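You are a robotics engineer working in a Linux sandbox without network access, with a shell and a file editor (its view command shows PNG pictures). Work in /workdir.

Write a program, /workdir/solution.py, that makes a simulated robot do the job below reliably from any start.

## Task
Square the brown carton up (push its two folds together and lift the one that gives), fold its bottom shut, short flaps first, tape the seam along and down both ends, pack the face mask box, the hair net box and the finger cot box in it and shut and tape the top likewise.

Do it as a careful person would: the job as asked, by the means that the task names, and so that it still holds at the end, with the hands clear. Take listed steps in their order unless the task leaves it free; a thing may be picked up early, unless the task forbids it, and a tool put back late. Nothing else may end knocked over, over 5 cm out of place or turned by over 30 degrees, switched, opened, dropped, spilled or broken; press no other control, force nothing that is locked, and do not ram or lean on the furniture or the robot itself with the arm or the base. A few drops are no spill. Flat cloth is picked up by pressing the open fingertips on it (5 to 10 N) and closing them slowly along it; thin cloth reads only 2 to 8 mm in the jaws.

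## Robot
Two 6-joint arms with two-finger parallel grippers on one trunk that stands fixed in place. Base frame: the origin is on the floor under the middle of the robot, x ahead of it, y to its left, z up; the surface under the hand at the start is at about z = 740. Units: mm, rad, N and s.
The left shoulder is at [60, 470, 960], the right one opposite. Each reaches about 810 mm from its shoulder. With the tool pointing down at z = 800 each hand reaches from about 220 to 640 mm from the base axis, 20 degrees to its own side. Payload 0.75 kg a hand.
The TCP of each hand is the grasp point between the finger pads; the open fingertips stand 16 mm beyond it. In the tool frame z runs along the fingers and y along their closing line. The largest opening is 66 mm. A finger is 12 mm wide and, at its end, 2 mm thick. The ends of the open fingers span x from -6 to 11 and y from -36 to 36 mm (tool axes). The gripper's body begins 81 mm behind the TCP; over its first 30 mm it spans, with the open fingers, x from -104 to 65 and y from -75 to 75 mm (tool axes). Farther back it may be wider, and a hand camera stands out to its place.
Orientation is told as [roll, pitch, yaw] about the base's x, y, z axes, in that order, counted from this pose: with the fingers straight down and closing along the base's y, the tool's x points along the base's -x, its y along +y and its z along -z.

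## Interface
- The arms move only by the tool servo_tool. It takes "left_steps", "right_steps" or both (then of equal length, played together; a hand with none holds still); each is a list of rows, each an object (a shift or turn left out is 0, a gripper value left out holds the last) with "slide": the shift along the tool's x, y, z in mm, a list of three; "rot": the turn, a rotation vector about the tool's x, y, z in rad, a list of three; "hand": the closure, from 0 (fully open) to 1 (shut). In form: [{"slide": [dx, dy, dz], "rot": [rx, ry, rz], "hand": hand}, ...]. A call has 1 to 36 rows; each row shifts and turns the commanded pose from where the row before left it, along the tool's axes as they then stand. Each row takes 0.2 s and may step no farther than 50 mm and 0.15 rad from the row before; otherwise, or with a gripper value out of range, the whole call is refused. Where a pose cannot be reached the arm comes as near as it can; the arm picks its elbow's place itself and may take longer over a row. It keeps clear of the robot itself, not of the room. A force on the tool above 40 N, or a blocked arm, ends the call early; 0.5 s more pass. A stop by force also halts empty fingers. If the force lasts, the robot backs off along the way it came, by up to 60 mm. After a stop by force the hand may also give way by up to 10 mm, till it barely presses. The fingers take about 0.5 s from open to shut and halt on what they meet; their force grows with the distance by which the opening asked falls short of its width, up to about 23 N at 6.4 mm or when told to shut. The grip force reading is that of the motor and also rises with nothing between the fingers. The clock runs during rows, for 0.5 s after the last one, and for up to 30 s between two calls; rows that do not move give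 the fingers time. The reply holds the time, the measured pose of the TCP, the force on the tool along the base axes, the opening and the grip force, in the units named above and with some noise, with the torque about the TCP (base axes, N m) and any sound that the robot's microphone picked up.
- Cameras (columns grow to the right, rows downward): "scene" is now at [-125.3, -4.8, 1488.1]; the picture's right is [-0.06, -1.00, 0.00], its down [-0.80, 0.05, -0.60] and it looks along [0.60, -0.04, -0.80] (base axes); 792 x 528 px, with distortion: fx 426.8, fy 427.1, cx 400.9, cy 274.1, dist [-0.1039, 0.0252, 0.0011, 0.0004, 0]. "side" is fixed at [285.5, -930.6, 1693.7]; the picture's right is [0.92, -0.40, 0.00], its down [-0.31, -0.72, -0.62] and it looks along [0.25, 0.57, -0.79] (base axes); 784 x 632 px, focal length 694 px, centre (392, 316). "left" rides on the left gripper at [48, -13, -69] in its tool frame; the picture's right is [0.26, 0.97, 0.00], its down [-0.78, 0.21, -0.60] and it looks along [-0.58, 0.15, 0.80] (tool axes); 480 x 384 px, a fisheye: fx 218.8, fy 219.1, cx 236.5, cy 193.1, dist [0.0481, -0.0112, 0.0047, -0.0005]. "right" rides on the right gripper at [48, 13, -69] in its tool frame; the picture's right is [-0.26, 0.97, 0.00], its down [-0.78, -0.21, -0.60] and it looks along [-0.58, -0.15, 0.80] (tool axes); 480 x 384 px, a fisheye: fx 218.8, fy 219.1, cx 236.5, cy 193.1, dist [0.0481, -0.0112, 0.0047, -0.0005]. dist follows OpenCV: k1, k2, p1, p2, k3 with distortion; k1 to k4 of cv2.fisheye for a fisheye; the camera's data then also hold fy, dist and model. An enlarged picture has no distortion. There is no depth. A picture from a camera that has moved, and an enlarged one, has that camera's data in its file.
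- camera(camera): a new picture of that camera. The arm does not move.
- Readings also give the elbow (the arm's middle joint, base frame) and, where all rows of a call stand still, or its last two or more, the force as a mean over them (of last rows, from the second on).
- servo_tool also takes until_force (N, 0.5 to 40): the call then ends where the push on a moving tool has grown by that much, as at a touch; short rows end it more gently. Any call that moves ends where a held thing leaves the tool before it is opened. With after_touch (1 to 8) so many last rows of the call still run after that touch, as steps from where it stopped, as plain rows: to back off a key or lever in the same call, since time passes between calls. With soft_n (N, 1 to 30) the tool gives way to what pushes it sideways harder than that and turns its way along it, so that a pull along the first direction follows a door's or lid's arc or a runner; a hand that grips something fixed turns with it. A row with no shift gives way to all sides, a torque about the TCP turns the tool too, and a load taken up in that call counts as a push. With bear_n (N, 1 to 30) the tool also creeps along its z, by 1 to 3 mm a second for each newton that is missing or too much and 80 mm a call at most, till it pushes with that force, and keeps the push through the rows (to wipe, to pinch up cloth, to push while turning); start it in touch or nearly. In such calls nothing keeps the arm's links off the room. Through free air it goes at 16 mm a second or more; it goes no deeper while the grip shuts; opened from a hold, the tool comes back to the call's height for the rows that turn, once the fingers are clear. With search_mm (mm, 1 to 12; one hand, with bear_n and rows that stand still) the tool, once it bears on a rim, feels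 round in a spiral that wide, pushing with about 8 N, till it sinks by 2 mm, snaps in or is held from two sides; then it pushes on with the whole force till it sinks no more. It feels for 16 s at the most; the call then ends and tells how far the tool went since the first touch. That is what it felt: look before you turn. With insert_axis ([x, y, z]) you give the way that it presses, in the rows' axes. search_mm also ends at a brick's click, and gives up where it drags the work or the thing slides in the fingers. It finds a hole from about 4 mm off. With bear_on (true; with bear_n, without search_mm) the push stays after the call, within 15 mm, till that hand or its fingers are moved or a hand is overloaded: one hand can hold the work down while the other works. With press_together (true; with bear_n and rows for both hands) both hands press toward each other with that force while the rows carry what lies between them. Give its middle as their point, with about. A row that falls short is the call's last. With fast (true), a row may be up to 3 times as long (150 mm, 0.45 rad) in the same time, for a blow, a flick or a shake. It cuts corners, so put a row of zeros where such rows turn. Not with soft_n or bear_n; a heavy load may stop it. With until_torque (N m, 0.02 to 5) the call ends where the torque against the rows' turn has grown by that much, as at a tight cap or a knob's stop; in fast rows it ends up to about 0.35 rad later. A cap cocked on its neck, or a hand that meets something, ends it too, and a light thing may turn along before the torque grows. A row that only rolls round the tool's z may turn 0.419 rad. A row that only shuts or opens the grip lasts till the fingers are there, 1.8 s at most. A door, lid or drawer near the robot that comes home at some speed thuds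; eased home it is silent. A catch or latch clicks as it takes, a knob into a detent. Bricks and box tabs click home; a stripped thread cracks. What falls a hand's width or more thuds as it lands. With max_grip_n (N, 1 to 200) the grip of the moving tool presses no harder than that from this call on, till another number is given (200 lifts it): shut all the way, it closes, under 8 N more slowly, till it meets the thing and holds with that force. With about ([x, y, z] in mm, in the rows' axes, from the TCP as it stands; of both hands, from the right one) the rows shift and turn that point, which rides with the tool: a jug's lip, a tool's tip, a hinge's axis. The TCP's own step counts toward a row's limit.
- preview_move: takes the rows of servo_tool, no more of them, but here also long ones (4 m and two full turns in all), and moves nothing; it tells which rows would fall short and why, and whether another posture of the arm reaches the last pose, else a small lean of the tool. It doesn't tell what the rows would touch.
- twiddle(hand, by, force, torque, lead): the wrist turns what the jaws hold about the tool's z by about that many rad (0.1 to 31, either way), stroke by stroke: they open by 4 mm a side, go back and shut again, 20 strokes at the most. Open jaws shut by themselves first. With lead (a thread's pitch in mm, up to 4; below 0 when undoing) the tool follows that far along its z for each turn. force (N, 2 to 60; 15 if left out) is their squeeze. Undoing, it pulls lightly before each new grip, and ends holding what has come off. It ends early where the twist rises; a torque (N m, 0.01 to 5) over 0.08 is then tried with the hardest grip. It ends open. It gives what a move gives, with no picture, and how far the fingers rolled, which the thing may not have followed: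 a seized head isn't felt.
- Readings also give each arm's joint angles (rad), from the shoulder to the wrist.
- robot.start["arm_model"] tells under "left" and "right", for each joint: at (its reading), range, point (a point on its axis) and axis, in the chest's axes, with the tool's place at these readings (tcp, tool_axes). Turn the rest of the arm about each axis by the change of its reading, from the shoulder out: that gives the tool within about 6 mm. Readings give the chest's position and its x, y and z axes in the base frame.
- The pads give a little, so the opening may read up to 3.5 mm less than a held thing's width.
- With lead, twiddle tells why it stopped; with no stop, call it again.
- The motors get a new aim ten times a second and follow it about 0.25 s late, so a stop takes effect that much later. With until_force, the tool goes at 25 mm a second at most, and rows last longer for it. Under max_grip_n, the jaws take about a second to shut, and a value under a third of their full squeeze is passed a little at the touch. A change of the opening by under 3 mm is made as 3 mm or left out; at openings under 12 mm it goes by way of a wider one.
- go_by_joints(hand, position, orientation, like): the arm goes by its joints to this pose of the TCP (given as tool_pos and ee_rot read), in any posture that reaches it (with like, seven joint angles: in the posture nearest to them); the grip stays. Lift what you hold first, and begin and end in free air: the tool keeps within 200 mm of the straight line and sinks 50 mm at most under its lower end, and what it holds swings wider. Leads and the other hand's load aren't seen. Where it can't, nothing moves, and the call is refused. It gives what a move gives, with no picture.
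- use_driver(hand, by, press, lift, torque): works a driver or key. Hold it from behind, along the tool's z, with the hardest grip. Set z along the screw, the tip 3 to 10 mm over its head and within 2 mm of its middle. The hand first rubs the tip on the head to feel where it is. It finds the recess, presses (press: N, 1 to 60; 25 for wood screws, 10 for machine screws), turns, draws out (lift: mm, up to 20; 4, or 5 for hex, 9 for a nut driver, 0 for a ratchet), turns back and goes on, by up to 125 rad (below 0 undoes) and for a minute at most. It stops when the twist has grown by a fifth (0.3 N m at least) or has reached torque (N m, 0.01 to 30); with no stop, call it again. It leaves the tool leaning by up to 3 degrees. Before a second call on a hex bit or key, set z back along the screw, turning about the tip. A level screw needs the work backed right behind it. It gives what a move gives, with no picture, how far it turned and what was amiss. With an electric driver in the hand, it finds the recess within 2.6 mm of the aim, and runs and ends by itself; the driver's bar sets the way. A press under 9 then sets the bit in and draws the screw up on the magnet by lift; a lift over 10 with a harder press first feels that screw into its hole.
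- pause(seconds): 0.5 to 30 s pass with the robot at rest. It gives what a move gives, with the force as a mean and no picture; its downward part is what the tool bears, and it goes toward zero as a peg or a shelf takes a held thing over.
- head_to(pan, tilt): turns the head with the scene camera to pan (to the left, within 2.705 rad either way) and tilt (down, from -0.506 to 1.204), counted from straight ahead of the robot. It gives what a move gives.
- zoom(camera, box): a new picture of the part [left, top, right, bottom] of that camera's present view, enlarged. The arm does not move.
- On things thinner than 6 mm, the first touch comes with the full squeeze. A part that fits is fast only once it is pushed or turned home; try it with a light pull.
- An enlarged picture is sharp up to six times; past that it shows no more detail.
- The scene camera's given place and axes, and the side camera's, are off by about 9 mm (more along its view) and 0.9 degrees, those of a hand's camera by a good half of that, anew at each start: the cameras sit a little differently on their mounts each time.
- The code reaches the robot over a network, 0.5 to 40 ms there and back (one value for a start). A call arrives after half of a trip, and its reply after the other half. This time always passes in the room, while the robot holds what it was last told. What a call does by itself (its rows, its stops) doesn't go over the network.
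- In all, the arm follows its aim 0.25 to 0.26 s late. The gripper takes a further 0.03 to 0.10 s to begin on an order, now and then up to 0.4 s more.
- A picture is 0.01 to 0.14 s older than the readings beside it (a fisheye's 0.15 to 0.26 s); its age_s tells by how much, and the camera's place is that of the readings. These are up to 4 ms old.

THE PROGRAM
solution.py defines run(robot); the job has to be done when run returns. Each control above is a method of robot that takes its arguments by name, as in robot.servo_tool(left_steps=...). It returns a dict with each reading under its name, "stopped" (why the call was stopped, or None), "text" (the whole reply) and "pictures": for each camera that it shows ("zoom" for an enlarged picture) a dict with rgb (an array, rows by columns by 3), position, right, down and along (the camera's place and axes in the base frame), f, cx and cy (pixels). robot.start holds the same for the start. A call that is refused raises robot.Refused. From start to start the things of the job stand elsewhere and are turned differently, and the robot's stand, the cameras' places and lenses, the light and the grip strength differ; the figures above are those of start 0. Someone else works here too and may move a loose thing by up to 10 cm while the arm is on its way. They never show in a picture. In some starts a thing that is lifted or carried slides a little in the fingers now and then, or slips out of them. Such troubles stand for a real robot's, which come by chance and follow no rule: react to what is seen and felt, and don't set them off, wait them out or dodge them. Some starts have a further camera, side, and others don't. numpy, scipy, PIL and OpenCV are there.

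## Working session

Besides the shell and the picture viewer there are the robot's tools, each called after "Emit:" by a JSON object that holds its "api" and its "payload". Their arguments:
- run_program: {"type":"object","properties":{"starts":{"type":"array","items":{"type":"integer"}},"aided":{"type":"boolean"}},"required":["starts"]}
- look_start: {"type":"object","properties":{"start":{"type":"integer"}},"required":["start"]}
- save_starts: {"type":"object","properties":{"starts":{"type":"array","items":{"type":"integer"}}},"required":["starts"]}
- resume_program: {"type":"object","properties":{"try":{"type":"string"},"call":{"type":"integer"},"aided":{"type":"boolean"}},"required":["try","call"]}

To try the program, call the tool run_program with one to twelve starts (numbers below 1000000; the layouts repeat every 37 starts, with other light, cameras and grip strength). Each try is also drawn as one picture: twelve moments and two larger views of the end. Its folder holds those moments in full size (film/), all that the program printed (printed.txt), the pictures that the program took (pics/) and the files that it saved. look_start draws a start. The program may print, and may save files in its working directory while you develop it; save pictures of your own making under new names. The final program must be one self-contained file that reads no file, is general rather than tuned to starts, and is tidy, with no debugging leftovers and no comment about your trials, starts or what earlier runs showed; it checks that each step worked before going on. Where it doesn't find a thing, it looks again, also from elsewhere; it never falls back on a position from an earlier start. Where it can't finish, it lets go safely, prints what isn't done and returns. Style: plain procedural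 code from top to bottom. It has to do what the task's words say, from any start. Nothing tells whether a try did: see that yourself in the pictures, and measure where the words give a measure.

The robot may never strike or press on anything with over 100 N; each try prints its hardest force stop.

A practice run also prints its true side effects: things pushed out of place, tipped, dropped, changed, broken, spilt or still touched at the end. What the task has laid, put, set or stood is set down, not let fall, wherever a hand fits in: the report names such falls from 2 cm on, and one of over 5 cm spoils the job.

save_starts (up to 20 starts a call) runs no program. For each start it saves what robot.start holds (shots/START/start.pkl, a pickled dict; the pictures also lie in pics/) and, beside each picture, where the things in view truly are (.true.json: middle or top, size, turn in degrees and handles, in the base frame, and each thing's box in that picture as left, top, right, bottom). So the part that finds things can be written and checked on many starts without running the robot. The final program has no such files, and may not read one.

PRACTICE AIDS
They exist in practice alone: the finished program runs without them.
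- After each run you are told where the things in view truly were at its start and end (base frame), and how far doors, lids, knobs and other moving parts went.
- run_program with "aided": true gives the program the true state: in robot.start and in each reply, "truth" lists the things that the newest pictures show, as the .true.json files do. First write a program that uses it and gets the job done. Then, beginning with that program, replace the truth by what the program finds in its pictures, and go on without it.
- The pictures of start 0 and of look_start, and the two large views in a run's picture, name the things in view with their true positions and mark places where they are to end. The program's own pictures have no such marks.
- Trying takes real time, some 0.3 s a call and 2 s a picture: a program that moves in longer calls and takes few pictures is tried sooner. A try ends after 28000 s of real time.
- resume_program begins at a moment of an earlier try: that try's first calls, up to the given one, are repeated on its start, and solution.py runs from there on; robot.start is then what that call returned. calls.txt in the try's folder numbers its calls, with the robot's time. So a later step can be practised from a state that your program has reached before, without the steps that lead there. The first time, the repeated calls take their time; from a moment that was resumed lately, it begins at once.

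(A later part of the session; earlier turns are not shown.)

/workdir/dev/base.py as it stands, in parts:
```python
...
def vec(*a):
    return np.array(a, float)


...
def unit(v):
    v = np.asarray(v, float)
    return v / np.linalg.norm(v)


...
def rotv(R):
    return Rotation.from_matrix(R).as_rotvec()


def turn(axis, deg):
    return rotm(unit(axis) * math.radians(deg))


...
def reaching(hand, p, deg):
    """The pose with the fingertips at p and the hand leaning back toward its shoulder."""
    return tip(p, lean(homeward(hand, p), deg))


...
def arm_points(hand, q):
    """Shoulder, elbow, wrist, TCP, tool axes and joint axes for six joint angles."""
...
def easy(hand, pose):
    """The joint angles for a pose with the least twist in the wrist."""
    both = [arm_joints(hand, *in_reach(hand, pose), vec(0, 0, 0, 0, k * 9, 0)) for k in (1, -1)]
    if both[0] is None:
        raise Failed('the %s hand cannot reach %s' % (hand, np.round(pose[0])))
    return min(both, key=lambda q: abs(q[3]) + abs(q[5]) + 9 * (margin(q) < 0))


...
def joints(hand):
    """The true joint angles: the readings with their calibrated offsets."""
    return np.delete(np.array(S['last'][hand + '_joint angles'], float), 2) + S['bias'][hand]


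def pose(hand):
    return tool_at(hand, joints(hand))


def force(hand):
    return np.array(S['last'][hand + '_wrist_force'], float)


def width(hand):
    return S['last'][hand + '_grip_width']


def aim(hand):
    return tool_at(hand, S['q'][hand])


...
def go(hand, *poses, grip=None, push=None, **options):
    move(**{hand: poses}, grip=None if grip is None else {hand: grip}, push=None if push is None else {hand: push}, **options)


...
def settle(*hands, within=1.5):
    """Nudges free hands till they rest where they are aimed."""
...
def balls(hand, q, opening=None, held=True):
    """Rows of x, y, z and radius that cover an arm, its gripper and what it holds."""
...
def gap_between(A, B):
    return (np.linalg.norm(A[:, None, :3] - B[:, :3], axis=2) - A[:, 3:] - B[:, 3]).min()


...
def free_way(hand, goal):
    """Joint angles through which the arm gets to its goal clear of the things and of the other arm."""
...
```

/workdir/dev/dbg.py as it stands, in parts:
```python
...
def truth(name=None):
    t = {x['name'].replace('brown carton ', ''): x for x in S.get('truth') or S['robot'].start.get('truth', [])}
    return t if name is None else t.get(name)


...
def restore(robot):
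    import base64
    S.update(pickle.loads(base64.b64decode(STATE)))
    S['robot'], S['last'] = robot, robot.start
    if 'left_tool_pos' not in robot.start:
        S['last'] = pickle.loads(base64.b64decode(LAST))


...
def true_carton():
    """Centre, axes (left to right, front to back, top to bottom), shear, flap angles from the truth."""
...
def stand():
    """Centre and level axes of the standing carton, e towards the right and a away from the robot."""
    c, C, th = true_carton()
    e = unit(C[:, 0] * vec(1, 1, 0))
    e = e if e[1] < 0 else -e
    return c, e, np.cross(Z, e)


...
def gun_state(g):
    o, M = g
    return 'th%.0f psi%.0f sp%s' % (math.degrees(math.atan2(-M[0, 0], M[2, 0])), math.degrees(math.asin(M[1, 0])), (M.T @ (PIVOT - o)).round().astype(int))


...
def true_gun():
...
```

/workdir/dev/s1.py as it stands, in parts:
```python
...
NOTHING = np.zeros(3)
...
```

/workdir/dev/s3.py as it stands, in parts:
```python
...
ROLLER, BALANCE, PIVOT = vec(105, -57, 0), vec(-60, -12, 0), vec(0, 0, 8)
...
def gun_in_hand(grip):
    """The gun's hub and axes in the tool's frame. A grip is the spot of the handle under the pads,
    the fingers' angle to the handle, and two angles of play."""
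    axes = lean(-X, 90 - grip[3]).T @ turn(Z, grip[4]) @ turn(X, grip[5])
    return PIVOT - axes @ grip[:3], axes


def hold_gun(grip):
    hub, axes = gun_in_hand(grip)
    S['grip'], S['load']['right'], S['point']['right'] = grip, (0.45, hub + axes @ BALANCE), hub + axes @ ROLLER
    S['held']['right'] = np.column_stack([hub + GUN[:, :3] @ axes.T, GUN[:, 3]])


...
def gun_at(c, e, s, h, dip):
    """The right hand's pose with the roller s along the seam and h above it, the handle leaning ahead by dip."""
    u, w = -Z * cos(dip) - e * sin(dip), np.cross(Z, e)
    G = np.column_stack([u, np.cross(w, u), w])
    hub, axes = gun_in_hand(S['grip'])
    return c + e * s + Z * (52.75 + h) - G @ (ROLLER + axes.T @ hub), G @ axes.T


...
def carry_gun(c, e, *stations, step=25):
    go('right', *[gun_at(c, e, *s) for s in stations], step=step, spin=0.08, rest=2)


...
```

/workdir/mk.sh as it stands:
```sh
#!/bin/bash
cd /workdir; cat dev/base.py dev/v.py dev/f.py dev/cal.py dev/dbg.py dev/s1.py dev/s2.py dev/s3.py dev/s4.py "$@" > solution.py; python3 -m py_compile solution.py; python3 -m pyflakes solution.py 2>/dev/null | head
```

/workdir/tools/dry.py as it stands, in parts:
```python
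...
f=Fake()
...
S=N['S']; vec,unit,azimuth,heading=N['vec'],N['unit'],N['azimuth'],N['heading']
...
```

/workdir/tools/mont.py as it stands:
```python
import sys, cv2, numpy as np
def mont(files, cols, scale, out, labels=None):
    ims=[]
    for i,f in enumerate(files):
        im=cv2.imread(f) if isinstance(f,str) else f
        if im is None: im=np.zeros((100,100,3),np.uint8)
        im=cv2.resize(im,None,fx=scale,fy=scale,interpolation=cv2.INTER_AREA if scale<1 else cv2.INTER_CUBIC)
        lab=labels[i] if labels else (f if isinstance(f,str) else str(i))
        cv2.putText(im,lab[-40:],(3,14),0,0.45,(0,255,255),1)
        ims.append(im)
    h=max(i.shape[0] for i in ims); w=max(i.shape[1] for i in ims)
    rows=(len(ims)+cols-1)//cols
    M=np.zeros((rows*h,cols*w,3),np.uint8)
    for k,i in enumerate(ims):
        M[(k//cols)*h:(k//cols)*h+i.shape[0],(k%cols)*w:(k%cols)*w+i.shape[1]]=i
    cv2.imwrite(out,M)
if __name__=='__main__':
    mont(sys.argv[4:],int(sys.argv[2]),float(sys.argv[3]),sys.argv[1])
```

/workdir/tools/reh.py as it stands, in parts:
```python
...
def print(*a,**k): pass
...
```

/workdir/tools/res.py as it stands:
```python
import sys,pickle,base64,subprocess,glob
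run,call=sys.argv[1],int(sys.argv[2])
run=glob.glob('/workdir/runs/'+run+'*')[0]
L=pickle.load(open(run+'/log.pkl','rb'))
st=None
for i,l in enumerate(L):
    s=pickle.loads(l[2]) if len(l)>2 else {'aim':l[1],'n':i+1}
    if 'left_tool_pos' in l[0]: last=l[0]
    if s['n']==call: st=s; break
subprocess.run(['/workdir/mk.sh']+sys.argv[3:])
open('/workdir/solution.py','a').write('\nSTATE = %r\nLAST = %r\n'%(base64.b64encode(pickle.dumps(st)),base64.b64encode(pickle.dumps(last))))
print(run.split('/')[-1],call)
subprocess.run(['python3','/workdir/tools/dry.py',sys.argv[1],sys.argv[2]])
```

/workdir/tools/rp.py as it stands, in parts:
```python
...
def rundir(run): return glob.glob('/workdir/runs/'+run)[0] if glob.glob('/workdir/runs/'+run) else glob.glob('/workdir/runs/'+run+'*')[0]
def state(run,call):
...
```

```bash
cd /workdir && for s in 25 0 11; do echo "== $s"; grep CAL runs/082_start$s/notes.txt | tail -1; awk '/MARK 4/{f=1} /MARK 6/{f=0} f' runs/082_start$s/notes.txt | grep -v -E "gripped|hard|L up|brace|near|pinch| up |rolled|low|free|nose|laid" | cut -c1-100 | sed 's/ yaw.*|/ |/;s/rip, /r/g;s/rip/r/' | tr '\n' ';' | sed 's/;\[/ [/g' | tr ';' '\n' ; done; grep CAL runs/082_start{12,20}/notes.txt
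```

```text
== 25
152 CAL 30 / 30 rms0.47 scene [-5.7 2.6 7.5 -0.2 0.5 0. ] L [0.9 0.3 -0.1 -3.3 -1.1 2.9] R [-0.7 0.1 -0.6 2.4 -0.1 1.1]
280 MARK 4
282 SEEN carton [361 -199 -62 88 90 90 90 91] bad0.23 d0.5 c[358 -202 876] yaw-62 sh88 B90/90/90/90 
284 SEEN tape gun [371 -448 11] bad0.34 d0.6 err[5. 3.]
286 SEEN tape gun right [373 -449 11] bad0.39 d1.7 err[7. 3.]
297 GUN [-131 -27 2 -45 -1 -1] bad0.35 true th-45 psi-0 sp[-126 -25 3] rollerr[4 2 3]
299 GUN [-130 -26 2 -46 0 -1] bad0.16 true th-45 psi-0 sp[-125 -24 3] rollerr[4 3 -2]
300 -40 28 > -35 4 26 th-45 psi-0 c 1 -3 [r]
301 -40 4 > -46 7 16 th-45 psi2 c 0 -2 [rrrrrr]
302 95 4 > 81 5 15 th-45 psi3 c 1 -2 [snap]
305 GUN [-131 -26 1 -45 0 -1] bad0.26 true th-45 psi-1 sp[-126 -25 2] rollerr[4 4 -1]
310 GUN [-127 -24 1 -45 -1 0] bad0.32 true th-45 psi-1 sp[-125 -25 2] rollerr[2 -1 3]
312 -148 -32 > -153 -1 -37 th-45 psi-1 c 0 -2
313 -124 -32 > -141 3 -44 th-44 psi5 c 0 -2
314 -124 -2 > -141 4 -11 th-44 psi7 c 1 -2
316 -148 -32 > -156 2 -41 th-44 psi1 c 0 -2 [r]
317 -124 -32 > -139 4 -47 th-44 psi6 c 1 -2 [r]
318 -124 -2 > -138 4 -14 th-44 psi7 c 1 -2
321 -104 35 > -113 2 28 th-44 psi1 c 1 -2 [r]
322 -104 11 > -114 1 15 th-46 psi-0 c 1 -1 [rrrrr] [rrrr]
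324 126 11 > 110 3 15 th-45 psi-0 c 1 -1
327 GUN [-137 -25 1 -46 -1 -1] bad0.23 true th-46 psi-1 sp[-131 -25 2] rollerr[7 1 2]
329 160 2 > 163 1 2 th-45 psi-1 c 1 -1 [r]
330 136 2 > 138 0 -7 th-45 psi-2 c 0 -1 [r]
331 136 -32 > 139 -2 -37 th-45 psi-2 c 0 -1 [r] [snap]
335 GUN [-134 -26 1 -46 0 -1] bad0.26 true th-45 psi-2 sp[-133 -25 2] rollerr[2 10 -2]
344 TAPE 16 14 16 17 20 22 22 28 28 34 35 40 41 43 48 47 52 49 57 48 min 13
346 TAPE 60 57 54 53 51 51 46 49 min 46
348 TAPE 66 62 61 60 57 56 56 57 min 56
348 MARK 5
352 SEEN carton [363 -198 -62 88 90 90 90 90] bad0.08 d0.4 c[360 -200 876] yaw-62 sh88 B-/90/90/90 T
roll left 0 0.61
roll right 0 0.69
== 0
122 CAL 30 / 30 rms0.45 scene [5.3 -12.4 -2.7 -0.7 0.2 -0.8] L [-0.1 0.4 -0.5 0.4 -0.4 -2.7] R [-0.7 -0.5 0.1 1.6 0.2 0. ]
258 MARK 4
260 SEEN carton [366 -191 -63 89 90 90 90 90] bad0.13 d0.6 c[362 -194 876] yaw-62 sh88 B90/90/90/90 
262 SEEN tape gun [459 -488 0] bad0.29 d0.6
264 SEEN tape gun right [458 -490 0] bad0.48 d0.7 err[1. 1.]
276 GUN [-131 -29 0 -44 0 0] bad0.26 true th-44 psi0 sp[-129 -28 -3] rollerr[2 1 -2]
278 GUN [-132 -27 -2 -44 0 -1] bad0.23 true th-43 psi-0 sp[-127 -25 -3] rollerr[5 1 -1]
279 -40 28 > -32 7 25 th-43 psi-0 c 1 -4 [r]
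280 -40 4 > -45 9 15 th-44 psi2 c 1 -3 [rrrrr]
281 95 4 > 80 7 17 th-43 psi4 c 1 -2 [snap]
284 GUN [-135 -27 -3 -42 0 0] bad0.36 true th-43 psi-0 sp[-128 -25 -4] rollerr[7 2 0]
291 GUN [-132 -28 -4 -44 0 0] bad0.39 true th-42 psi-0 sp[-131 -31 0] rollerr[1 -1 -5]
293 -148 -32 > -149 8 -35 th-42 psi-1 c 1 -2 [r]
294 -124 -32 > -140 9 -43 th-42 psi6 c 1 -2 [rr]
295 -124 -2 > -141 7 -11 th-43 psi7 c 1 -2
298 -104 35 > -109 10 31 th-43 psi-0 c 1 -2 [r]
299 -104 11 > -108 8 15 th-43 psi0 c 1 -1 [rrrr] [rrrr]
301 126 11 > 117 11 15 th-43 psi0 c 1 -1
304 GUN [-136 -24 -2 -43 0 0] bad0.22 true th-43 psi-0 sp[-130 -23 -3] rollerr[7 1 -1]
306 160 2 > 166 1 -1 th-43 psi-0 c 1 -1
307 136 2 > 138 -1 -8 th-44 psi-1 c 1 -1
308 136 -32 > 139 2 -37 th-43 psi-2 c 1 -1 [r]
310 160 2 > 166 3 -11 th-43 psi-1 c 1 -1 [r]
311 136 2 > 138 2 -10 th-43 psi-2 c 0 -2 [r]
312 136 -32 > 138 4 -41 th-42 psi-3 c 0 -2 [snap]
316 GUN [-135 -26 -1 -43 0 0] bad0.30 true th-42 psi-2 sp[-131 -24 -3] rollerr[5 12 -7]
325 TAPE 15 18 15 14 14 15 17 18 20 22 24 27 31 33 35 36 40 41 47 41 min 13
327 TAPE 59 57 53 50 48 44 45 46 min 44
329 TAPE 61 65 54 60 52 57 56 56 min 52
329 MARK 5
333 SEEN carton [365 -191 -62 87 90 90 90 90] bad0.06 d0.4 c[364 -192 876] yaw-62 sh88 B-/90/90/90 T
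roll left 0 0.71
roll right 0 0.69
== 11
122 CAL 30 / 30 rms0.49 scene [-3. -10.9 -1.7 -0.6 0.2 0.7] L [-0.8 0. -0.3 1.2 2.2 2.9] R [0.1 -0.1 -0.1 0.9 0.1 -4.8]
250 MARK 4
252 SEEN carton [358 -196 -64 88 90 90 90 91] bad0.22 d0.5 c[361 -200 876] yaw-64 sh88 B90/90/90/90 
254 SEEN tape gun [410 -535 0] bad0.26 d0.6
256 SEEN tape gun right [410 -536 0] bad0.44 d0.7 err[4. 4.]
265 GUN [-130 -27 1 -46 0 0] bad0.26 true th-46 psi0 sp[-127 -23 1] rollerr[3 5 -1]
267 GUN [-138 -28 0 -47 0 0] bad0.22 true th-46 psi-1 sp[-131 -25 0] rollerr[8 5 -4]
268 -40 28 > -30 4 25 th-45 psi-1 c 5 1 [r]
269 -40 4 > -43 6 16 th-46 psi1 c 5 1 [rrrr]
270 95 4 > 83 7 16 th-44 psi3 c 5 1 [snap]
273 GUN [-137 -27 0 -44 -1 0] bad0.36 true th-44 psi0 sp[-131 -23 0] rollerr[5 -1 0]
280 GUN [-136 -29 -1 -48 0 0] bad0.39 true th-45 psi-0 sp[-134 -27 -1] rollerr[1 4 -12]
282 -148 -32 > -150 9 -35 th-45 psi-1 c 5 1 [r]
283 -124 -32 > -141 9 -43 th-45 psi6 c 5 1 [r]
284 -124 -2 > -139 12 -10 th-44 psi6 c 5 1
287 -104 35 > -111 12 31 th-44 psi1 c 5 1 [r]
288 -104 11 > -108 11 15 th-45 psi0 c 5 3 [rrr] [rrr]
290 126 11 > 117 11 15 th-45 psi1 c 5 4 [snap]
292 -104 35 > -105 4 31 th-46 psi1 c 5 4 [r]
293 -104 11 > -106 9 15 th-46 psi1 c 5 4 [rrr] [rrrr]
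295 126 11 > 115 11 15 th-46 psi1 c 5 3
298 GUN [-140 -25 0 -46 0 0] bad0.23 true th-46 psi-0 sp[-132 -26 3] rollerr[8 0 0]
300 160 2 > 164 0 2 th-45 psi0 c 5 3 [r]
301 136 2 > 139 -3 -4 th-46 psi-1 c 4 3 [r]
302 136 -32 > 139 1 -34 th-45 psi-1 c 3 2 [snap]
306 GUN [-139 -27 1 -46 0 0] bad0.28 true th-46 psi-1 sp[-134 -23 2] rollerr[6 7 -2]
315 TAPE 17 15 17 18 20 24 25 31 31 35 39 39 42 41 46 43 48 48 51 58 min 14
317 TAPE 52 47 46 43 44 42 43 40 min 40
319 TAPE 64 67 60 61 61 63 57 7 min 7
319 MARK 5
323 SEEN carton [359 -195 -65 88 90 90 90 90] bad0.06 d0.4 c[361 -199 876] yaw-65 sh88 B-/90/90/90 T
roll left 0 1.00
roll right 0 0.69
REACH 339 left (row 3: the arm would meet the robot's body
 short by 3.0 mm and 0.0 r
runs/082_start12/notes.txt:42 CAL 15 / 15 rms0.40 scene [-9.3 6.3 7.3 -0. 0.7 -1.4] L [0.5 0.3 -0.3 0.9 -2.9 1.6] R [0.6 0.1 -0.3 -4.6 0.8 -0.8]
runs/082_start12/notes.txt:144 CAL 30 / 30 rms0.47 scene [-11.5 5.3 8.2 0. 0.7 -1.5] L [0.6 0.3 -0.3 0.9 -2.9 1.7] R [0.6 0.3 -0.2 -4.7 0.8 -0.6]
runs/082_start20/notes.txt:43 CAL 15 / 15 rms0.48 scene [-15. 7.8 -1.1 0.2 -1.1 1.1] L [0.1 0.9 -0.4 -2.3 2. -0.2] R [1.7 0.4 -0.6 -2.4 -0.7 3.9]
runs/082_start20/notes.txt:121 CAL 30 / 30 rms0.54 scene [-11.4 13.3 -0.2 0. -0.9 0.8] L [0.1 0.7 -0.2 -2.4 2. -0.4] R [1.6 0.2 -0.4 -2.4 -0.7 3.9]
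```

```bash
cd /workdir && python3 tools/m.py 3 480 runs/082_start11/ov_31{5,7,9}_tape.jpg runs/082_start25/ov_34{4,6,8}_tape.jpg; cat tools/m.py
```

```text
"""m.py cols width files..."""
import sys,cv2
exec(open('/workdir/tools/mont.py').read().split("if __name__")[0])
cols,w=int(sys.argv[1]),int(sys.argv[2]); fs=sys.argv[3:]
ims=[cv2.imread(x) for x in fs]
mont([cv2.resize(i,(w,int(w*i.shape[0]/i.shape[1])),interpolation=cv2.INTER_AREA) for i in ims],cols,1,'/workdir/view/m.png',[f.split('start')[-1] for f in fs])
```

View /workdir/view/m.png

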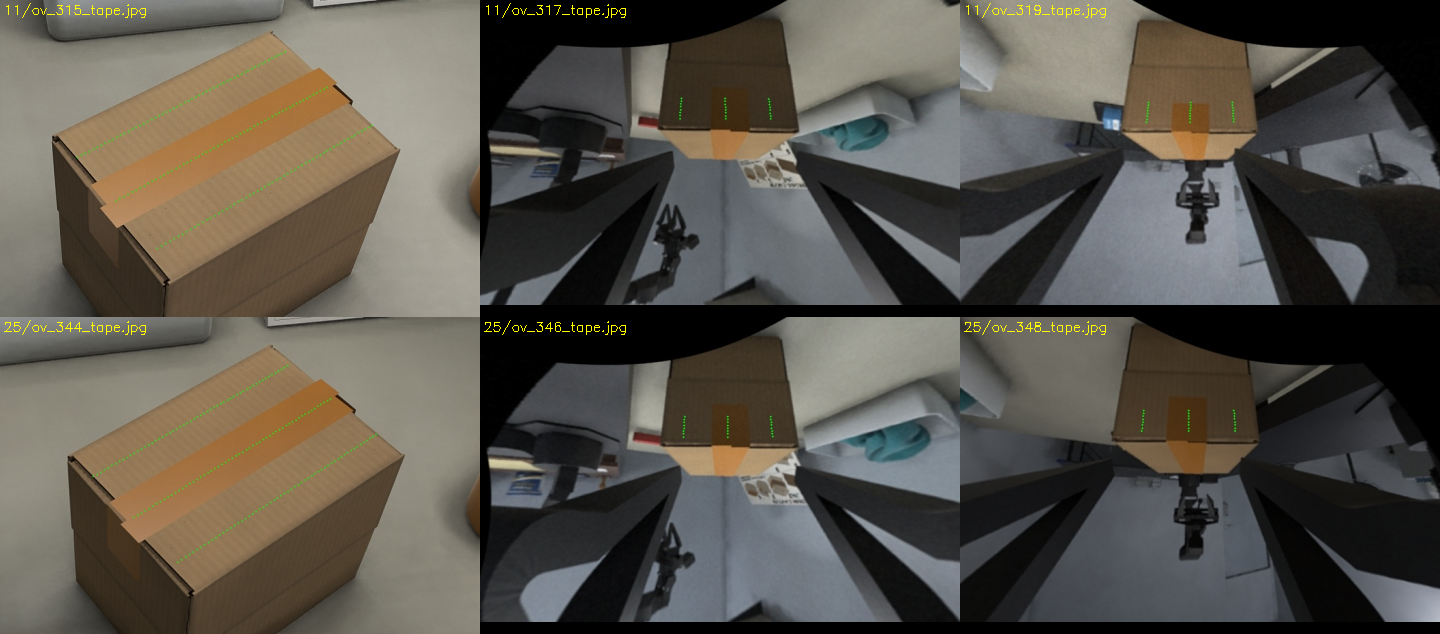

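```bash
cd /workdir && cat > dev/e30.py <<'EOF'

def true_grip():
    o, M = true_gun()
    th = math.degrees(math.atan2(-M[0, 0], M[2, 0]))
    g = least_squares(lambda g: np.r_[gun_in_hand(g)[0] - o, 100 * rotv(gun_in_hand(g)[1].T @ M)], S['grip']).x
    hold_gun(g)


def trial(c, e, start, end, dip, push, lat=0, tilt=0, yaw=0, step=4):
    a = np.cross(Z, e)
    def at(s, h):
        p, R = gun_at(c + a * lat, e, s, h, dip)
        P = p + R @ S['point']['right']; M = turn(e, tilt) @ turn(Z, yaw)
        return P + M @ (p - P), M @ R
    def where():
        (p, R), (o, M) = pose('right'), true_gun(); B = np.array([e, a, Z]); w = B @ (R @ M)[:, 2]
        return ' '.join('%d' % v for v in np.round(B @ (p + R @ (o + M @ ROLLER) - true_carton()[0] - Z * 52.75))) + ' t%.0f y%.0f' % (np.degrees(w[2]), -np.degrees(w[0]))
    off = -unit(vec(push @ e, push[2])) * 24
    go('right', at(*(start + off)), step=12, rest=2); true_grip()
    go('right', at(*(start + off)), rest=1); settle('right')
    S['heard'] = []
    go('right', at(*start), step=6, rest=2, push=push); w0 = where(); h0 = ' '.join(S['heard']).count('rip')
    go('right', at(*end), step=step, rest=1); w1 = where(); f = force('right')
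    go('right', at(*(end + off * 2)), step=10, push=NOTHING)
    print('lat%d t%d y%d F%.1f dip%d st%d:' % (lat, tilt, yaw, np.linalg.norm(push), dip, step), w0, '>', w1, h0, ''.join(x[0] for x in S['heard'] if x), f.round().astype(int))
    go('right', at(*(start + off * 2)), step=20)


def test(robot):
    restore(robot)
    c, e, a = stand()
    true_grip()
    carry_gun(c, e, (-165, -35, -8), step=15)
    for F in (4, 6, 9):
        trial(c, e, vec(-124, -40), vec(-124, -2), -8, e * F)
    for lat in (-18, -12, 12, 18):
        trial(c, e, vec(-124, -40), vec(-124, -2), -8, e * 9, lat)
    carry_gun(c, e, (-155, -2, -8), (-150, 44, 0), step=12)
    A, B = vec(-50, 11), vec(50, 11)
    for lat in (0, 10, 14, 18, 24, -10, -14, -18):
        trial(c, e, A, B, 10, -Z * 5, lat)
    for F in (1, 2, 3.5, 8):
        trial(c, e, A, B, 10, -Z * F)
    for t in (5, 10, -5, -10):
        trial(c, e, A, B, 10, -Z * 5, tilt=t)
    for y in (8, 16, -8):
        trial(c, e, A, B, 10, -Z * 5, yaw=y)
    for dip in (-5, 25, 45, 60):
        trial(c, e, A, B, dip, -Z * 5)
    for st in (2, 10):
        trial(c, e, A, B, 10, -Z * 5, step=st)
EOF
python3 tools/res.py 082_start25 310 dev/e30.py 2>&1 | tail -5
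```

```text
DRY call 342 r cam table 741
DRY call 343 r cam table 736
FAILED the right hand cannot reach [265. -120. 753.] [1.35 0.64 2.32 -2.22 0.82 3.05] [1.33713856 0.6346816 2.32960592 -2.23820814 0.82252243 3.06051824]
dry ok 33 calls 49 s
082_start25 310
```

```bash
cd /workdir && python3 - <<'EOF'
s=open('dev/e30.py').read()
s=s.replace("def trial(c,","def trial(*a, **k):\n    try:\n        trial_(*a, **k)\n    except Failed as why:\n        print('fail', str(why)[:50])\n\n\ndef trial_(c,")
s=s.replace("def true_grip():\n","def true_grip():\n    if 'DRY' in globals(): return\n")
open('dev/e30.py','w').write(s)
EOF
python3 tools/res.py 082_start25 310 dev/e30.py 2>&1 | tail -5
```

```text
dry ok 248 calls 461 s
082_start25 310
```

Emit:
{"api": "resume_program", "payload": {"try": "082_start25", "call": 310, "aided": true}}

```text
start 25: the program ran to its end; ended at 1036 s after 278 calls; force stops 0; side effects: carton back bottom is still touched; tape gun is still touched; picture: runs/083_start25/film.png
truly, at the start (base frame, mm): face mask box middle [268.0, 247.0, 765.0], turned 99.0 degrees; brown carton inside top [335.0, -130.0, 828.0], turned 10.0 degrees; hair net box middle [354.0, 261.0, 763.0], turned 99.0 degrees; finger cot box middle [439.0, 276.0, 761.0], turned 99.0 degrees; order tray middle [354.0, 261.0, 745.0], turned 99.0 degrees; brown carton left wall middle [293.0, -92.0, 749.0], turned to 2.0 degrees (shut 90.0, open 0.0); brown carton left top flap middle [278.0, -3.0, 749.0], turned to 0.0 degrees (shut 90.0, open 0.0); brown carton left bottom flap middle [308.0, -180.0, 749.0], turned to 0.0 degrees (shut 90.0, open 0.0); brown carton front top flap middle [312.0, 7.0, 742.0], turned to 0.0 degrees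 (shut 90.0, open 0.0); brown carton front bottom flap middle [343.0, -178.0, 742.0], turned to 0.0 degrees (shut 90.0, open 0.0); brown carton back top flap middle [479.0, 35.0, 752.0], turned to 0.0 degrees (shut 90.0, open 0.0); brown carton back wall middle [495.0, -57.0, 752.0], turned to 178.0 degrees (shut 90.0, open 0.0); brown carton back bottom flap middle [511.0, -150.0, 752.0], turned to 0.0 degrees (shut 90.0, open 0.0); brown carton right bottom flap middle [545.0, -140.0, 745.0], turned to -0.0 degrees (shut 90.0, open 0.0)
truly, at the end (base frame, mm): brown carton middle [283.0, -238.0, 876.0], turned -62.0 degrees; face mask box middle [268.0, 247.0, 765.0], turned 99.0 degrees; brown carton inside top [359.0, -198.0, 921.0], turned -62.0 degrees; hair net box middle [354.0, 261.0, 763.0], turned 99.0 degrees; finger cot box middle [439.0, 276.0, 761.0], turned 99.0 degrees; brown carton left bottom flap middle [322.0, -132.0, 923.0], turned to 90.0 degrees (shut 90.0, open 0.0); brown carton left wall middle [304.0, -93.0, 876.0], turned to 87.7 degrees (shut 90.0, open 0.0); brown carton back bottom flap middle [401.0, -183.0, 927.0], turned to 90.3 degrees (shut 90.0, open 0.0); brown carton back wall middle [439.0, -163.0, 876.0], turned to 92.3 degrees (shut 90.0, open 0.0); red tape gun middle [323.0, -134.0, 1130.0], turned 122.0 degrees; brown carton front bottom flap middle [321.0, -218.0, 927.0], turned to 90.2 degrees (shut 90.0, open 0.0); brown carton left top flap middle [304.0, -93.0, 787.0], turned to 0.0 degrees (shut 90.0, open 0.0); brown carton right bottom flap middle [399.0, -269.0, 923.0], turned to 90.0 degrees (shut 90.0, open 0.0); brown carton back top flap middle [439.0, -163.0, 783.0], turned to 0.5 degrees (shut 90.0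, open 0.0); brown carton right wall middle [418.0, -308.0, 876.0], turned to 87.7 degrees (shut 90.0, open 0.0); brown carton front top flap middle [283.0, -238.0, 783.0], turned to 0.7 degrees (shut 90.0, open 0.0)
truly, parts that move: brown carton left wall turns from 90 (shut) to 0 (open) degrees: 2 at the start, 2 to 114.6 on the way, 87.7 at the end; brown carton left top flap turns from 90 (shut) to 0 (open) degrees: 0 at the start, 0 to 0 on the way, 0 at the end; brown carton left bottom flap turns from 90 (shut) to 0 (open) degrees: 0 at the start, 0 to 100.5 on the way, 90 at the end; brown carton front top flap turns from 90 (shut) to 0 (open) degrees: 0 at the start, -0.2 to 2.4 on the way, 0.7 at the end; brown carton front bottom flap turns from 90 (shut) to 0 (open) degrees: 0 at the start, -1.5 to 90.3 on the way, 90.2 at the end; brown carton back top flap turns from 90 (shut) to 0 (open) degrees: 0 at the start, -1.1 to 1.6 on the way, 0.5 at the end; brown carton back wall turns from 90 (shut) to 0 (open) degrees: 178 at the start, 65.4 to 178 on the way, 92.3 at the end; brown carton back bottom flap turns from 90 (shut) to 0 (open) degrees: 0 at the start, -1.5 to 90.3 on the way, 90.3 at the end
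lat0 t0 y0 F4.0 dip-8 st4: -140 2 -48 t0 y0 > -142 5 -10 t1 y0 0  [-3 -4 -9]
lat0 t0 y0 F6.0 dip-8 st4: -142 2 -51 t0 y0 > -139 3 -10 t1 y-0 0 rr [ -3  -3 -10]
lat0 t0 y0 F9.0 dip-8 st4: -140 0 -53 t-0 y-1 > -140 1 -12 t-0 y-1 0 rr [-4 -2 -9]
lat-18 t0 y0 F9.0 dip-8 st4: -142 -14 -52 t0 y-1 > -140 -17 -13 t-0 y-1 0  [-3 -1 -8]
lat-12 t0 y0 F9.0 dip-8 st4: -141 -7 -52 t1 y-0 > -140 -9 -12 t1 y-0 1 rr [-4 -1 -9]
lat12 t0 y0 F9.0 dip-8 st4: -140 4 -53 t-2 y-1 > -141 7 -12 t-2 y-1 0 rr [-4 -3 -9]
lat18 t0 y0 F9.0 dip-8 st4: -139 3 -54 t-4 y-1 > -139 2 -13 t-4 y-2 0 rr [-5 -4 -9]
lat0 t0 y0 F5.0 dip10 st4: -52 1 15 t-0 y0 > 41 0 15 t-0 y1 1 rrrrr [2 3 6]
lat10 t0 y0 F5.0 dip10 st4: -52 13 15 t1 y-0 > 38 14 15 t1 y1 1 rrrr [3 3 6]
lat14 t0 y0 F5.0 dip10 st4: -54 17 15 t1 y0 > 36 17 15 t1 y1 0  [0 3 5]
lat18 t0 y0 F5.0 dip10 st4: -52 21 15 t0 y0 > 38 21 15 t0 y1 0  [1 2 6]
lat24 t0 y0 F5.0 dip10 st4: -51 27 15 t0 y0 > 38 27 15 t0 y1 0  [1 2 7]
lat-10 t0 y0 F5.0 dip10 st4: -52 -6 15 t0 y0 > 40 -6 15 t0 y1 1 srrrrrr [2 3 8]
lat-14 t0 y0 F5.0 dip10 st4: -52 -10 15 t0 y0 > 38 -10 15 t1 y1 1 rrrrr [1 3 5]
lat-18 t0 y0 F5.0 dip10 st4: -56 -14 15 t1 y0 > 40 -12 15 t1 y0 1 rrrrr [2 3 6]
lat0 t0 y0 F1.0 dip10 st4: -57 6 15 t1 y0 > 41 6 15 t1 y0 1 rrrr [2 3 2]
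lat0 t0 y0 F2.0 dip10 st4: -54 7 15 t1 y0 > 39 8 15 t1 y0 1 rrrrr [2 2 3]
lat0 t0 y0 F3.5 dip10 st4: -55 4 15 t0 y0 > 38 8 15 t1 y0 1 rrrrr [2 3 7]
lat0 t0 y0 F8.0 dip10 st4: -54 1 15 t-0 y0 > 30 0 15 t-0 y1 1 rrrrr [1 2 9]
lat0 t5 y0 F5.0 dip10 st4: -54 8 16 t6 y0 > 39 8 16 t7 y-0 1 rrrrr [1 2 6]
lat0 t10 y0 F5.0 dip10 st4: -57 7 17 t11 y-0 > 35 15 17 t13 y-0 1 rrr [1 3 6]
lat0 t-5 y0 F5.0 dip10 st4: -50 8 16 t-4 y0 > 39 9 15 t-4 y0 1 rrrrr [2 2 7]
lat0 t-10 y0 F5.0 dip10 st4: -52 1 17 t-11 y0 > 36 -12 18 t-14 y2 1 rrrrr [2 4 7]
lat0 t0 y8 F5.0 dip10 st4: -54 3 15 t0 y8 > 37 7 15 t1 y8 1 rrrrr [0 2 4]
lat0 t0 y16 F5.0 dip10 st4: -55 7 15 t1 y16 > 33 5 15 t1 y16 1 rrrrrr [-3  1  3]
lat0 t0 y-8 F5.0 dip10 st4: -57 3 15 t1 y-8 > 35 3 15 t-0 y-7 1 rrrrr [0 4 8]
lat0 t0 y0 F5.0 dip-5 st4: -56 2 14 t0 y0 > 42 5 13 t0 y1 1 rrrrr [1 5 6]
lat0 t0 y0 F5.0 dip25 st4: -52 8 16 t1 y-0 > 26 8 16 t1 y-0 1 rrrrr [-3  1  2]
lat0 t0 y0 F5.0 dip45 st4: -53 5 16 t0 y-1 > 32 3 17 t-0 y-0 1 rrrr [-5  2 -2]
lat0 t0 y0 F5.0 dip60 st4: -56 1 15 t-0 y0 > 35 0 16 t-0 y0 1 rrrr [-5  2  0]
lat0 t0 y0 F5.0 dip10 st2: -54 4 15 t1 y0 > 34 -2 15 t-0 y0 1 rrrrrr [1 3 6]
lat0 t0 y0 F5.0 dip10 st10: -55 1 15 t0 y-0 > 37 -2 15 t0 y0 1 rrr [2 4 6]
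```

```bash
cd /workdir; grep -v '^\[' runs/083_start25/notes.txt | head; ls runs/083_start25/film; cat runs/083_start25/calls.txt | sed -n '1,60p' | awk '{printf "%s ", $0}' | cut -c1-900
```

```text
00_0s.png
01_48s.png
02_91s.png
03_122s.png
04_176s.png
05_246s.png
06_349s.png
07_480s.png
08_660s.png
09_772s.png
10_908s.png
11_1036s.png
1 0.8 s go_by_joints 2 1.4 s go_by_joints 3 3.8 s servo_tool 4 6.9 s servo_tool 5 8.0 s head_to 6 8.0 s camera 7 8.0 s zoom 8 8.3 s zoom 9 12.9 s servo_tool 10 12.9 s camera 11 15.5 s servo_tool 12 15.5 s camera 13 20.7 s servo_tool 14 20.7 s camera 15 24.7 s servo_tool 16 24.7 s camera 17 29.5 s servo_tool 18 34.0 s servo_tool 19 34.1 s camera 20 37.5 s servo_tool 21 37.5 s camera 22 41.4 s servo_tool 23 41.4 s camera 24 48.0 s servo_tool 25 51.8 s servo_tool 26 51.8 s camera 27 55.2 s servo_tool 28 55.2 s camera 29 58.2 s servo_tool 30 58.2 s camera 31 62.6 s servo_tool 32 66.7 s servo_tool 33 66.8 s camera 34 70.4 s servo_tool 35 70.4 s camera 36 73.8 s servo_tool 37 73.8 s camera 38 78.6 s servo_tool 39 78.6 s camera 40 85.6 s servo_tool 41 85.6 s zoom 42 85.8 s zoom 43 89.5 s zoom 44 89.7 s zoom 45 89.9 s zoom 46 90.1 s zoom 47 90.2 s zoom 48 90.4 s zoom 49 90.6 s zoom 50 90.8 s zoo
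```

```bash
cd /workdir && cat > /tmp/a.py <<'EOF'
exec(open('/workdir/tools/rp.py').read())
for n in range(340,372):
    state('083_start25',n)
    c,e,a=stand(); B=np.array([e,a,Z])
    try:
        (p,R),(o,M)=pose('right'),true_gun()
        t=truth('red tape gun')
        print(n,(B@(p+R@(o+M@ROLLER)-c-Z*52.75)).round(),(B@(p-aim('right')[0])).round(),gun_state((o,M)),joints('right').round(2),(B@force('right')).round(),(B@(pose('left')[0]-c)).round(), round(gap_between(balls('left',joints('left')),balls('right',joints('right')))))
    except Exception as x: print(n,x)
EOF
python3 /tmp/a.py | tr -s ' ' | cut -c1-170
```

```text
340 [-142. -14. -52.] [ 3. 3. -7.] th-41 psi7 sp[-132 -26 3] [ 1.4 0.11 1.41 -0.68 1.3 0.93] [-8. 3. -4.] [-98. 65. 67.] 4
341 [-140. -17. -13.] [ 6. 3. -4.] th-42 psi8 sp[-133 -26 3] [ 1.4 0.12 1.26 -0.67 1.41 0.84] [-1. -3. -8.] [-98. 65. 67.] -2
342 [-170. -17. -4.] [-0. 1. -1.] th-42 psi1 sp[-133 -25 4] [ 1.47 0.28 1.03 -0.68 1.5 0.86] [ 7. -5. -9.] [-98. 65. 67.] 19
343 [-172. -17. -48.] [-3. 2. -7.] th-41 psi1 sp[-133 -26 4] [ 1.47 0.27 1.2 -0.68 1.39 0.95] [-8. 6. -1.] [-98. 65. 69.] 22
344 [-151. -13. -49.] [-4. 1. -6.] th-42 psi1 sp[-134 -25 3] [ 1.43 0.2 1.3 -0.68 1.33 0.93] [-7. 4. -2.] [-98. 66. 67.] 9
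345 [-147. -13. -43.] [-3. 0. -4.] th-42 psi1 sp[-134 -25 4] [ 1.43 0.2 1.28 -0.67 1.35 0.92] [ 3. -3. -8.] [-98. 66. 67.] 8
346 [-146. -14. -42.] [-1. -1. -3.] th-41 psi1 sp[-134 -26 4] [ 1.43 0.2 1.27 -0.67 1.36 0.92] [ 4. -3. -7.] [-98. 66. 67.] 8
347 [-149. -10. -41.] [-2. 1. -2.] th-41 psi1 sp[-134 -25 3] [ 1.43 0.2 1.27 -0.68 1.35 0.92] [-3. 2. -4.] [-98. 66. 67.] 6
348 [-148. -9. -40.] [-1. 2. -2.] th-42 psi1 sp[-133 -25 3] [ 1.43 0.2 1.27 -0.68 1.35 0.92] [-6. 4. -1.] [-98. 66. 67.] 5
349 [-148. -8. -37.] [-0. 1. 2.] th-41 psi1 sp[-133 -25 4] [ 1.43 0.19 1.27 -0.68 1.35 0.92] [-7. 5. -2.] [-98. 66. 67.] 3
350 [-141. -7. -52.] [ 2. 3. -7.] th-40 psi7 sp[-135 -25 4] [ 1.39 0.14 1.37 -0.67 1.32 0.91] [-10. 4. -3.] [-98. 66. 67.] 0
351 [-140. -9. -12.] [ 6. 3. -4.] th-41 psi8 sp[-135 -25 5] [ 1.38 0.14 1.23 -0.66 1.42 0.82] [-1. -5. -9.] [-98. 66. 67.] -7
352 [-168. -9. -4.] [ 0. 1. -1.] th-41 psi1 sp[-136 -25 5] [ 1.46 0.31 0.98 -0.67 1.51 0.83] [ 6. -5. -8.] [-98. 66. 67.] 14
353 [-170. -10. -48.] [-3. 2. -7.] th-41 psi1 sp[-136 -26 5] [ 1.46 0.28 1.16 -0.67 1.4 0.93] [-8. 6. -1.] [-98. 66. 67.] 18
354 [-153. 12. -49.] [-7. -2. -7.] th-40 psi1 sp[-137 -26 5] [ 1.39 0.26 1.2 -0.65 1.34 0.87] [-8. 3. -2.] [-98. 67. 67.] -8
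355 [-151. 10. -42.] [-4. -2. -3.] th-40 psi1 sp[-136 -25 5] [ 1.38 0.26 1.16 -0.62 1.36 0.84] [ 6. -6. -9.] [-98. 67. 67.] -11
356 [-149. 7. -41.] [-2. -1. -1.] th-41 psi1 sp[-137 -25 5] [ 1.37 0.26 1.15 -0.62 1.37 0.84] [ 5. -5. -7.] [-98. 67. 67.] -13
357 [-148. 7. -39.] [-1. 0. -0.] th-41 psi0 sp[-136 -26 5] [ 1.37 0.26 1.15 -0.62 1.37 0.84] [-2. -1. -2.] [-98. 68. 69.] -13
358 [-140. 4. -53.] [ 4. 3. -8.] th-42 psi7 sp[-138 -25 4] [ 1.33 0.2 1.27 -0.62 1.33 0.82] [-6. 0. -6.] [-97. 69. 69.] -17
359 [-141. 6. -12.] [ 8. 3. -3.] th-42 psi8 sp[-138 -25 5] [ 1.32 0.22 1.1 -0.61 1.44 0.74] [ 1. -4. -9.] [-97. 69. 69.] -29
360 [-172. 4. -6.] [-1. -0. -1.] th-42 psi1 sp[-140 -25 6] [ 1.41 0.39 0.84 -0.62 1.54 0.75] [ 6. -6. -9.] [-97. 69. 69.] 1
361 [-174. 2. -49.] [-4. 1. -8.] th-42 psi1 sp[-139 -25 6] [ 1.41 0.36 1.04 -0.63 1.42 0.85] [-8. 6. -0.] [-97. 69. 69.] 2
362 [-154. 7. -48.] [-8. -0. -7.] th-42 psi1 sp[-138 -26 5] [ 1.37 0.3 1.12 -0.61 1.37 0.83] [-8. 5. -1.] [-97. 69. 69.] -12
363 [-155. 10. -50.] [ -7. -1. -10.] th-42 psi1 sp[-139 -25 6] [ 1.37 0.28 1.16 -0.63 1.34 0.85] [-8. 5. -1.] [-97. 70. 69.] -11
364 [-155. 10. -45.] [-5. -2. -4.] th-43 psi1 sp[-139 -26 6] [ 1.38 0.27 1.16 -0.64 1.34 0.86] [-9. 5. -3.] [-97. 71. 69.] -12
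365 [-151. 10. -39.] [-2. -1. 2.] th-44 psi1 sp[-140 -25 6] [ 1.38 0.26 1.16 -0.65 1.34 0.86] [-8. 3. -2.] [-97. 71. 69.] -17
366 [-146. 7. -37.] [-0. -1. 3.] th-45 psi1 sp[-139 -25 5] [ 1.37 0.26 1.16 -0.65 1.34 0.85] [-6. 3. -4.] [-97. 71. 69.] -18
367 [-145. 9. -37.] [ 1. -0. 3.] th-44 psi0 sp[-139 -26 6] [ 1.37 0.26 1.16 -0.65 1.34 0.85] [-5. 1. -3.] [-97. 71. 69.] -19
368 [-139. 3. -54.] [ 4. 4. -8.] th-45 psi6 sp[-141 -26 5] [ 1.32 0.21 1.26 -0.64 1.3 0.83] [-10. 3. -2.] [-97. 73. 69.] -21
369 [-139. 2. -13.] [ 8. 4. -5.] th-46 psi7 sp[-141 -25 5] [ 1.32 0.23 1.1 -0.63 1.42 0.75] [ 1. -6. -9.] [-97. 70. 69.] -35
370 [-172. -0. -5.] [-0. 1. -0.] th-46 psi1 sp[-142 -26 5] [ 1.4 0.39 0.84 -0.64 1.51 0.75] [ 8. -5. -9.] [-97. 70. 69.] -4
371 [-175. -2. -49.] [-4. 3. -6.] th-46 psi1 sp[-143 -26 5] [ 1.4 0.36 1.03 -0.65 1.4 0.85] [-9. 6. -0.] [-97. 69. 69.] -3
```

```bash
cd /workdir && cat > /tmp/a.py <<'EOF'
exec(open('/workdir/tools/rp.py').read())
for n in range(336,341):
    state('082_start11',n)
    print(n,S['q']['left'].round(2),joints('left').round(2),aim('left')[0].round(),pose('left')[0].round(),arm_points('left',joints('left'))[2].round())
    print([l for l in S['last']['text'].split('\n') if 'reach' in l])
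state('082_start11',339)
print(np.round(free_way('left',easy('left', reaching('left', vec(340, 560 , 1060), 0))),2))
EOF
python3 /tmp/a.py | tr -s ' ' | cut -c1-400
```

```text
336 [ 1.15 0.77 1.88 0.01 -0.94 -0.01] [ 1.15 0.76 1.88 0.02 -0.93 -0.02] [306. -69. 843.] [306. -68. 845.] [222. 111. 873.]
[]
337 [ 1.15 0.85 1.85 0.01 -0.98 -0.01] [ 1.14 0.84 1.85 0.02 -0.98 -0.01] [306. -69. 816.] [309. -68. 820.] [223. 111. 847.]
[]
338 [ 1.15 0.84 1.86 0.01 -0.99 -0.01] [ 1.14 0.84 1.86 0.02 -1. -0.01] [305. -66. 816.] [306. -65. 819.] [222. 114. 845.]
[]
339 [ 1.15 0.75 2.05 0.01 -1.09 -0. ] [ 1.15 0.8 1.96 0.02 -1.05 -0.01] [287. -28. 828.] [296. -44. 817.] [211. 135. 846.]
["left hand out of reach, approached as far as the arm can: row 3 (row 3: the arm would meet the robot's body; short by 3.0 mm and 0.0 rad)"]
340 [-0.31 -0.21 1.74 0. 1.6 -0. ] [ 0.62 0.33 1.91 0.57 0.01 -0.55] [ 342. 561. 1076.] [502. 152. 913.] [ 376. 243. 1038.]
["left hand out of reach, approached as far as the arm can: row 9 (row 9: the arm can't take that pose from this posture; short by 9.0 mm and 0.017 rad)"]
[[ 1.15 0.56 2.1 0.02 -0.95 -0.01]
 [-0.31 -0.21 1.74 -0. 1.6 -0. ]]
```

```bash
cd /workdir && cat > /tmp/a.py <<'EOF'
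exec(open('/workdir/tools/rp.py').read())
import re
for run in ['082_start%d'%k for k in (3,0,11,12,20,25)]:
    T=open(rundir(run)+'/notes.txt').read()
    n0=int(re.search(r'(\d+) pressed',T).group(1)); print(run,re.search(r'touch \S+',T).group(0))
    state(run,n0-2); c,C,sh=true_carton(); e=unit(C[:,0]*vec(1,1,0)); e=e if e[1]<0 else -e; a=np.cross(Z,e); B=np.array([e,a,Z]); fold=vec(*c[:2],740)-e*205
    for n in range(n0-1,n0+(4 if run[-1]=='3' else 2)):
        state(run,n); out=''
        p,R=pose('left'); out+=' L%s'%(B@(p+R@vec(2.5,0,16)-fold)).round(1)
        p,R=pose('right'); out+=' R%s'%(B@(p+R@vec(2.5,width('right')/2*np.sign(R[:,1]@e),16)-fold)).round(1)
        c2,_,sh=true_carton()
        print(n,out,'F',(B@force('left')).round(),(B@force('right')).round(),'w%.0f'%width('right'),'sh%.0f'%sh,(B@(c2-c)).round())
EOF
python3 /tmp/a.py | tr -s ' ' | cut -c1-400; python3 tools/m.py 2 600 runs/082_start3/ov_121*.jpg runs/082_start3/ov_156*.jpg
```

```text
082_start3 touch 1.6
132 L[1.2 6.7 0. ] R[416.1 5. 14.4] F [-5. -7. 2.] [ 2. -3. 1.] w66 sh2 [0. 0. 0.]
133 L[4.3 4.7 0.6] R[413.4 5.7 15. ] F [-17. -4. 2.] [16. -5. 1.] w66 sh2 [-1. -0. 0.]
134 L[ 48.7 -28. 4.5] R[386.7 -2.4 29.5] F [-3. -4. 1.] [-0. 0. -3.] w66 sh2 [42. -5. 0.]
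135 L[ 35.5 -15.2 4.7] R[387.3 -2.7 62.4] F [-0. -2. -0.] [ 1. -0. -3.] w66 sh2 [42. -5. 0.]
136 L[23.5 -4.9 4.6] R[378.5 -0. 99.9] F [-1. -4. 2.] [ 1. 0. -4.] w66 sh2 [42. -5. 0.]
082_start0 touch 3.2
150 L[-5.6 4.7 0.8] R[410.6 -0.5 12.1] F [-9. -3. 6.] [ 1. -1. 1.] w66 sh2 [0. 0. 0.]
151 L[-1.9 3. 1.4] R[407.4 0.9 12.6] F [-17. -1. 0.] [13. -3. 1.] w66 sh2 [-3. -0. 0.]
152 L[-0.7 2.9 2.1] R[407.6 -2.1 22.9] F [-17. -2. 2.] [14. 2. -3.] w66 sh5 [-3. -1. 5.]
082_start11 touch 1.2
148 L[-8.5 -1.1 -0. ] R[406.4 0.9 10.3] F [-6. -2. 2.] [ 1. 3. -1.] w66 sh2 [0. 0. 0.]
149 L[-5.9 -1.6 1.4] R[403.4 1. 10.3] F [-21. -2. 2.] [14. 4. 0.] w66 sh2 [-3. -0. -0.]
150 L[-4.6 -2.1 2.3] R[403.1 -1.5 24.6] F [-16. -1. 1.] [13. 0. -3.] w66 sh7 [-2. -1. 7.]
082_start12 touch -0.9
170 L[1.8 5.9 0.5] R[417.1 -3.4 9.8] F [-6. -4. 2.] [ 1. -3. 2.] w66 sh2 [0. 0. 0.]
171 L[4.5 3. 0.4] R[415.6 -2.2 9.8] F [-19. -4. 2.] [13. -1. 2.] w66 sh2 [-1. 0. 0.]
172 L[4.7 3.8 0.9] R[415.3 -3.7 23.6] F [-19. -4. 1.] [13. 1. -2.] w66 sh6 [-1. -0. 6.]
082_start20 touch 0.2
146 L[-10.5 2.8 -1. ] R[406.2 4.1 11.5] F [-7. -1. 2.] [ 1. -0. 1.] w66 sh2 [0. 0. 0.]
147 L[-7.2 1.6 1.8] R[403.8 4. 11. ] F [-21. -3. 1.] [14. 1. -0.] w66 sh2 [-2. -0. -0.]
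148 L[-6.5 2.7 2.4] R[403.8 1.2 22.5] F [-19. -2. 2.] [15. 1. -2.] w66 sh6 [-2. -2. 5.]
082_start25 touch 2.0
178 L[-5.7 4.5 0.1] R[409.6 3.1 12.2] F [-6. -6. 3.] [ 1. -2. 1.] w66 sh2 [0. 0. 0.]
179 L[-3.6 4. 0.5] R[407.6 3.8 12.7] F [-20. -7. 3.] [13. -1. 0.] w66 sh2 [-1. 0. 0.]
180 L[-3.2 4. 0.6] R[408. 2.8 24.4] F [-18. -7. 2.] [13. 3. -4.] w66 sh6 [-0. -0. 6.]
```

```bash
cd /workdir && grep "SEEN carton" runs/082_start12/notes.txt | tail -5 | cut -c1-110; python3 tools/m.py 3 500 runs/082_start12/ov_279*.jpg runs/082_start11/ov_252*.jpg runs/082_start12/ov_30{5}*.jpg runs/082_start12/ov_305*.jpg runs/082_start12/ov_312*.jpg runs/082_start20/ov_288*.jpg runs/082_start20/ov_259*.jpg 2>&1 | tail -1; python3 tools/m.py 3 500 runs/082_start12/ov_279*.jpg runs/082_start11/ov_252*.jpg runs/082_start12/ov_305*.jpg runs/082_start12/ov_312*.jpg runs/082_start20/ov_288*.jpg runs/082_start20/ov_259*.jpg
```

```text
157 SEEN carton [369 -255 -89] bad0.07 d0.3 c[369 -250 748] yaw-88 sh2 B-/-0/-/0 T-/-/-/0
161 SEEN carton [369 -255 -89] bad0.12 d0.3 c[369 -250 747] yaw-88 sh2 B0/-0/0/0 T0/-/0/0
194 SEEN carton [377 -237 -96 84 42] bad0.02 d0.3 c[377 -231 829] yaw-95 sh84 B-/-0/-/-1 T-/0/-/0
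215 SEEN carton [361 -195 -64 86 41 1 -1 0] bad0.05 d0.6 c[360 -189 876] yaw-63 sh86 B-/-0/-0/-1 T-/0/0/-
279 SEEN carton [352 -199 -67 88 90 90 90 92] bad0.37 d1.2 c[346 -190 877] yaw-65 sh88 B90/90/88/90 T1/-/2/0
AttributeError: 'NoneType' object has no attribute 'shape'
```

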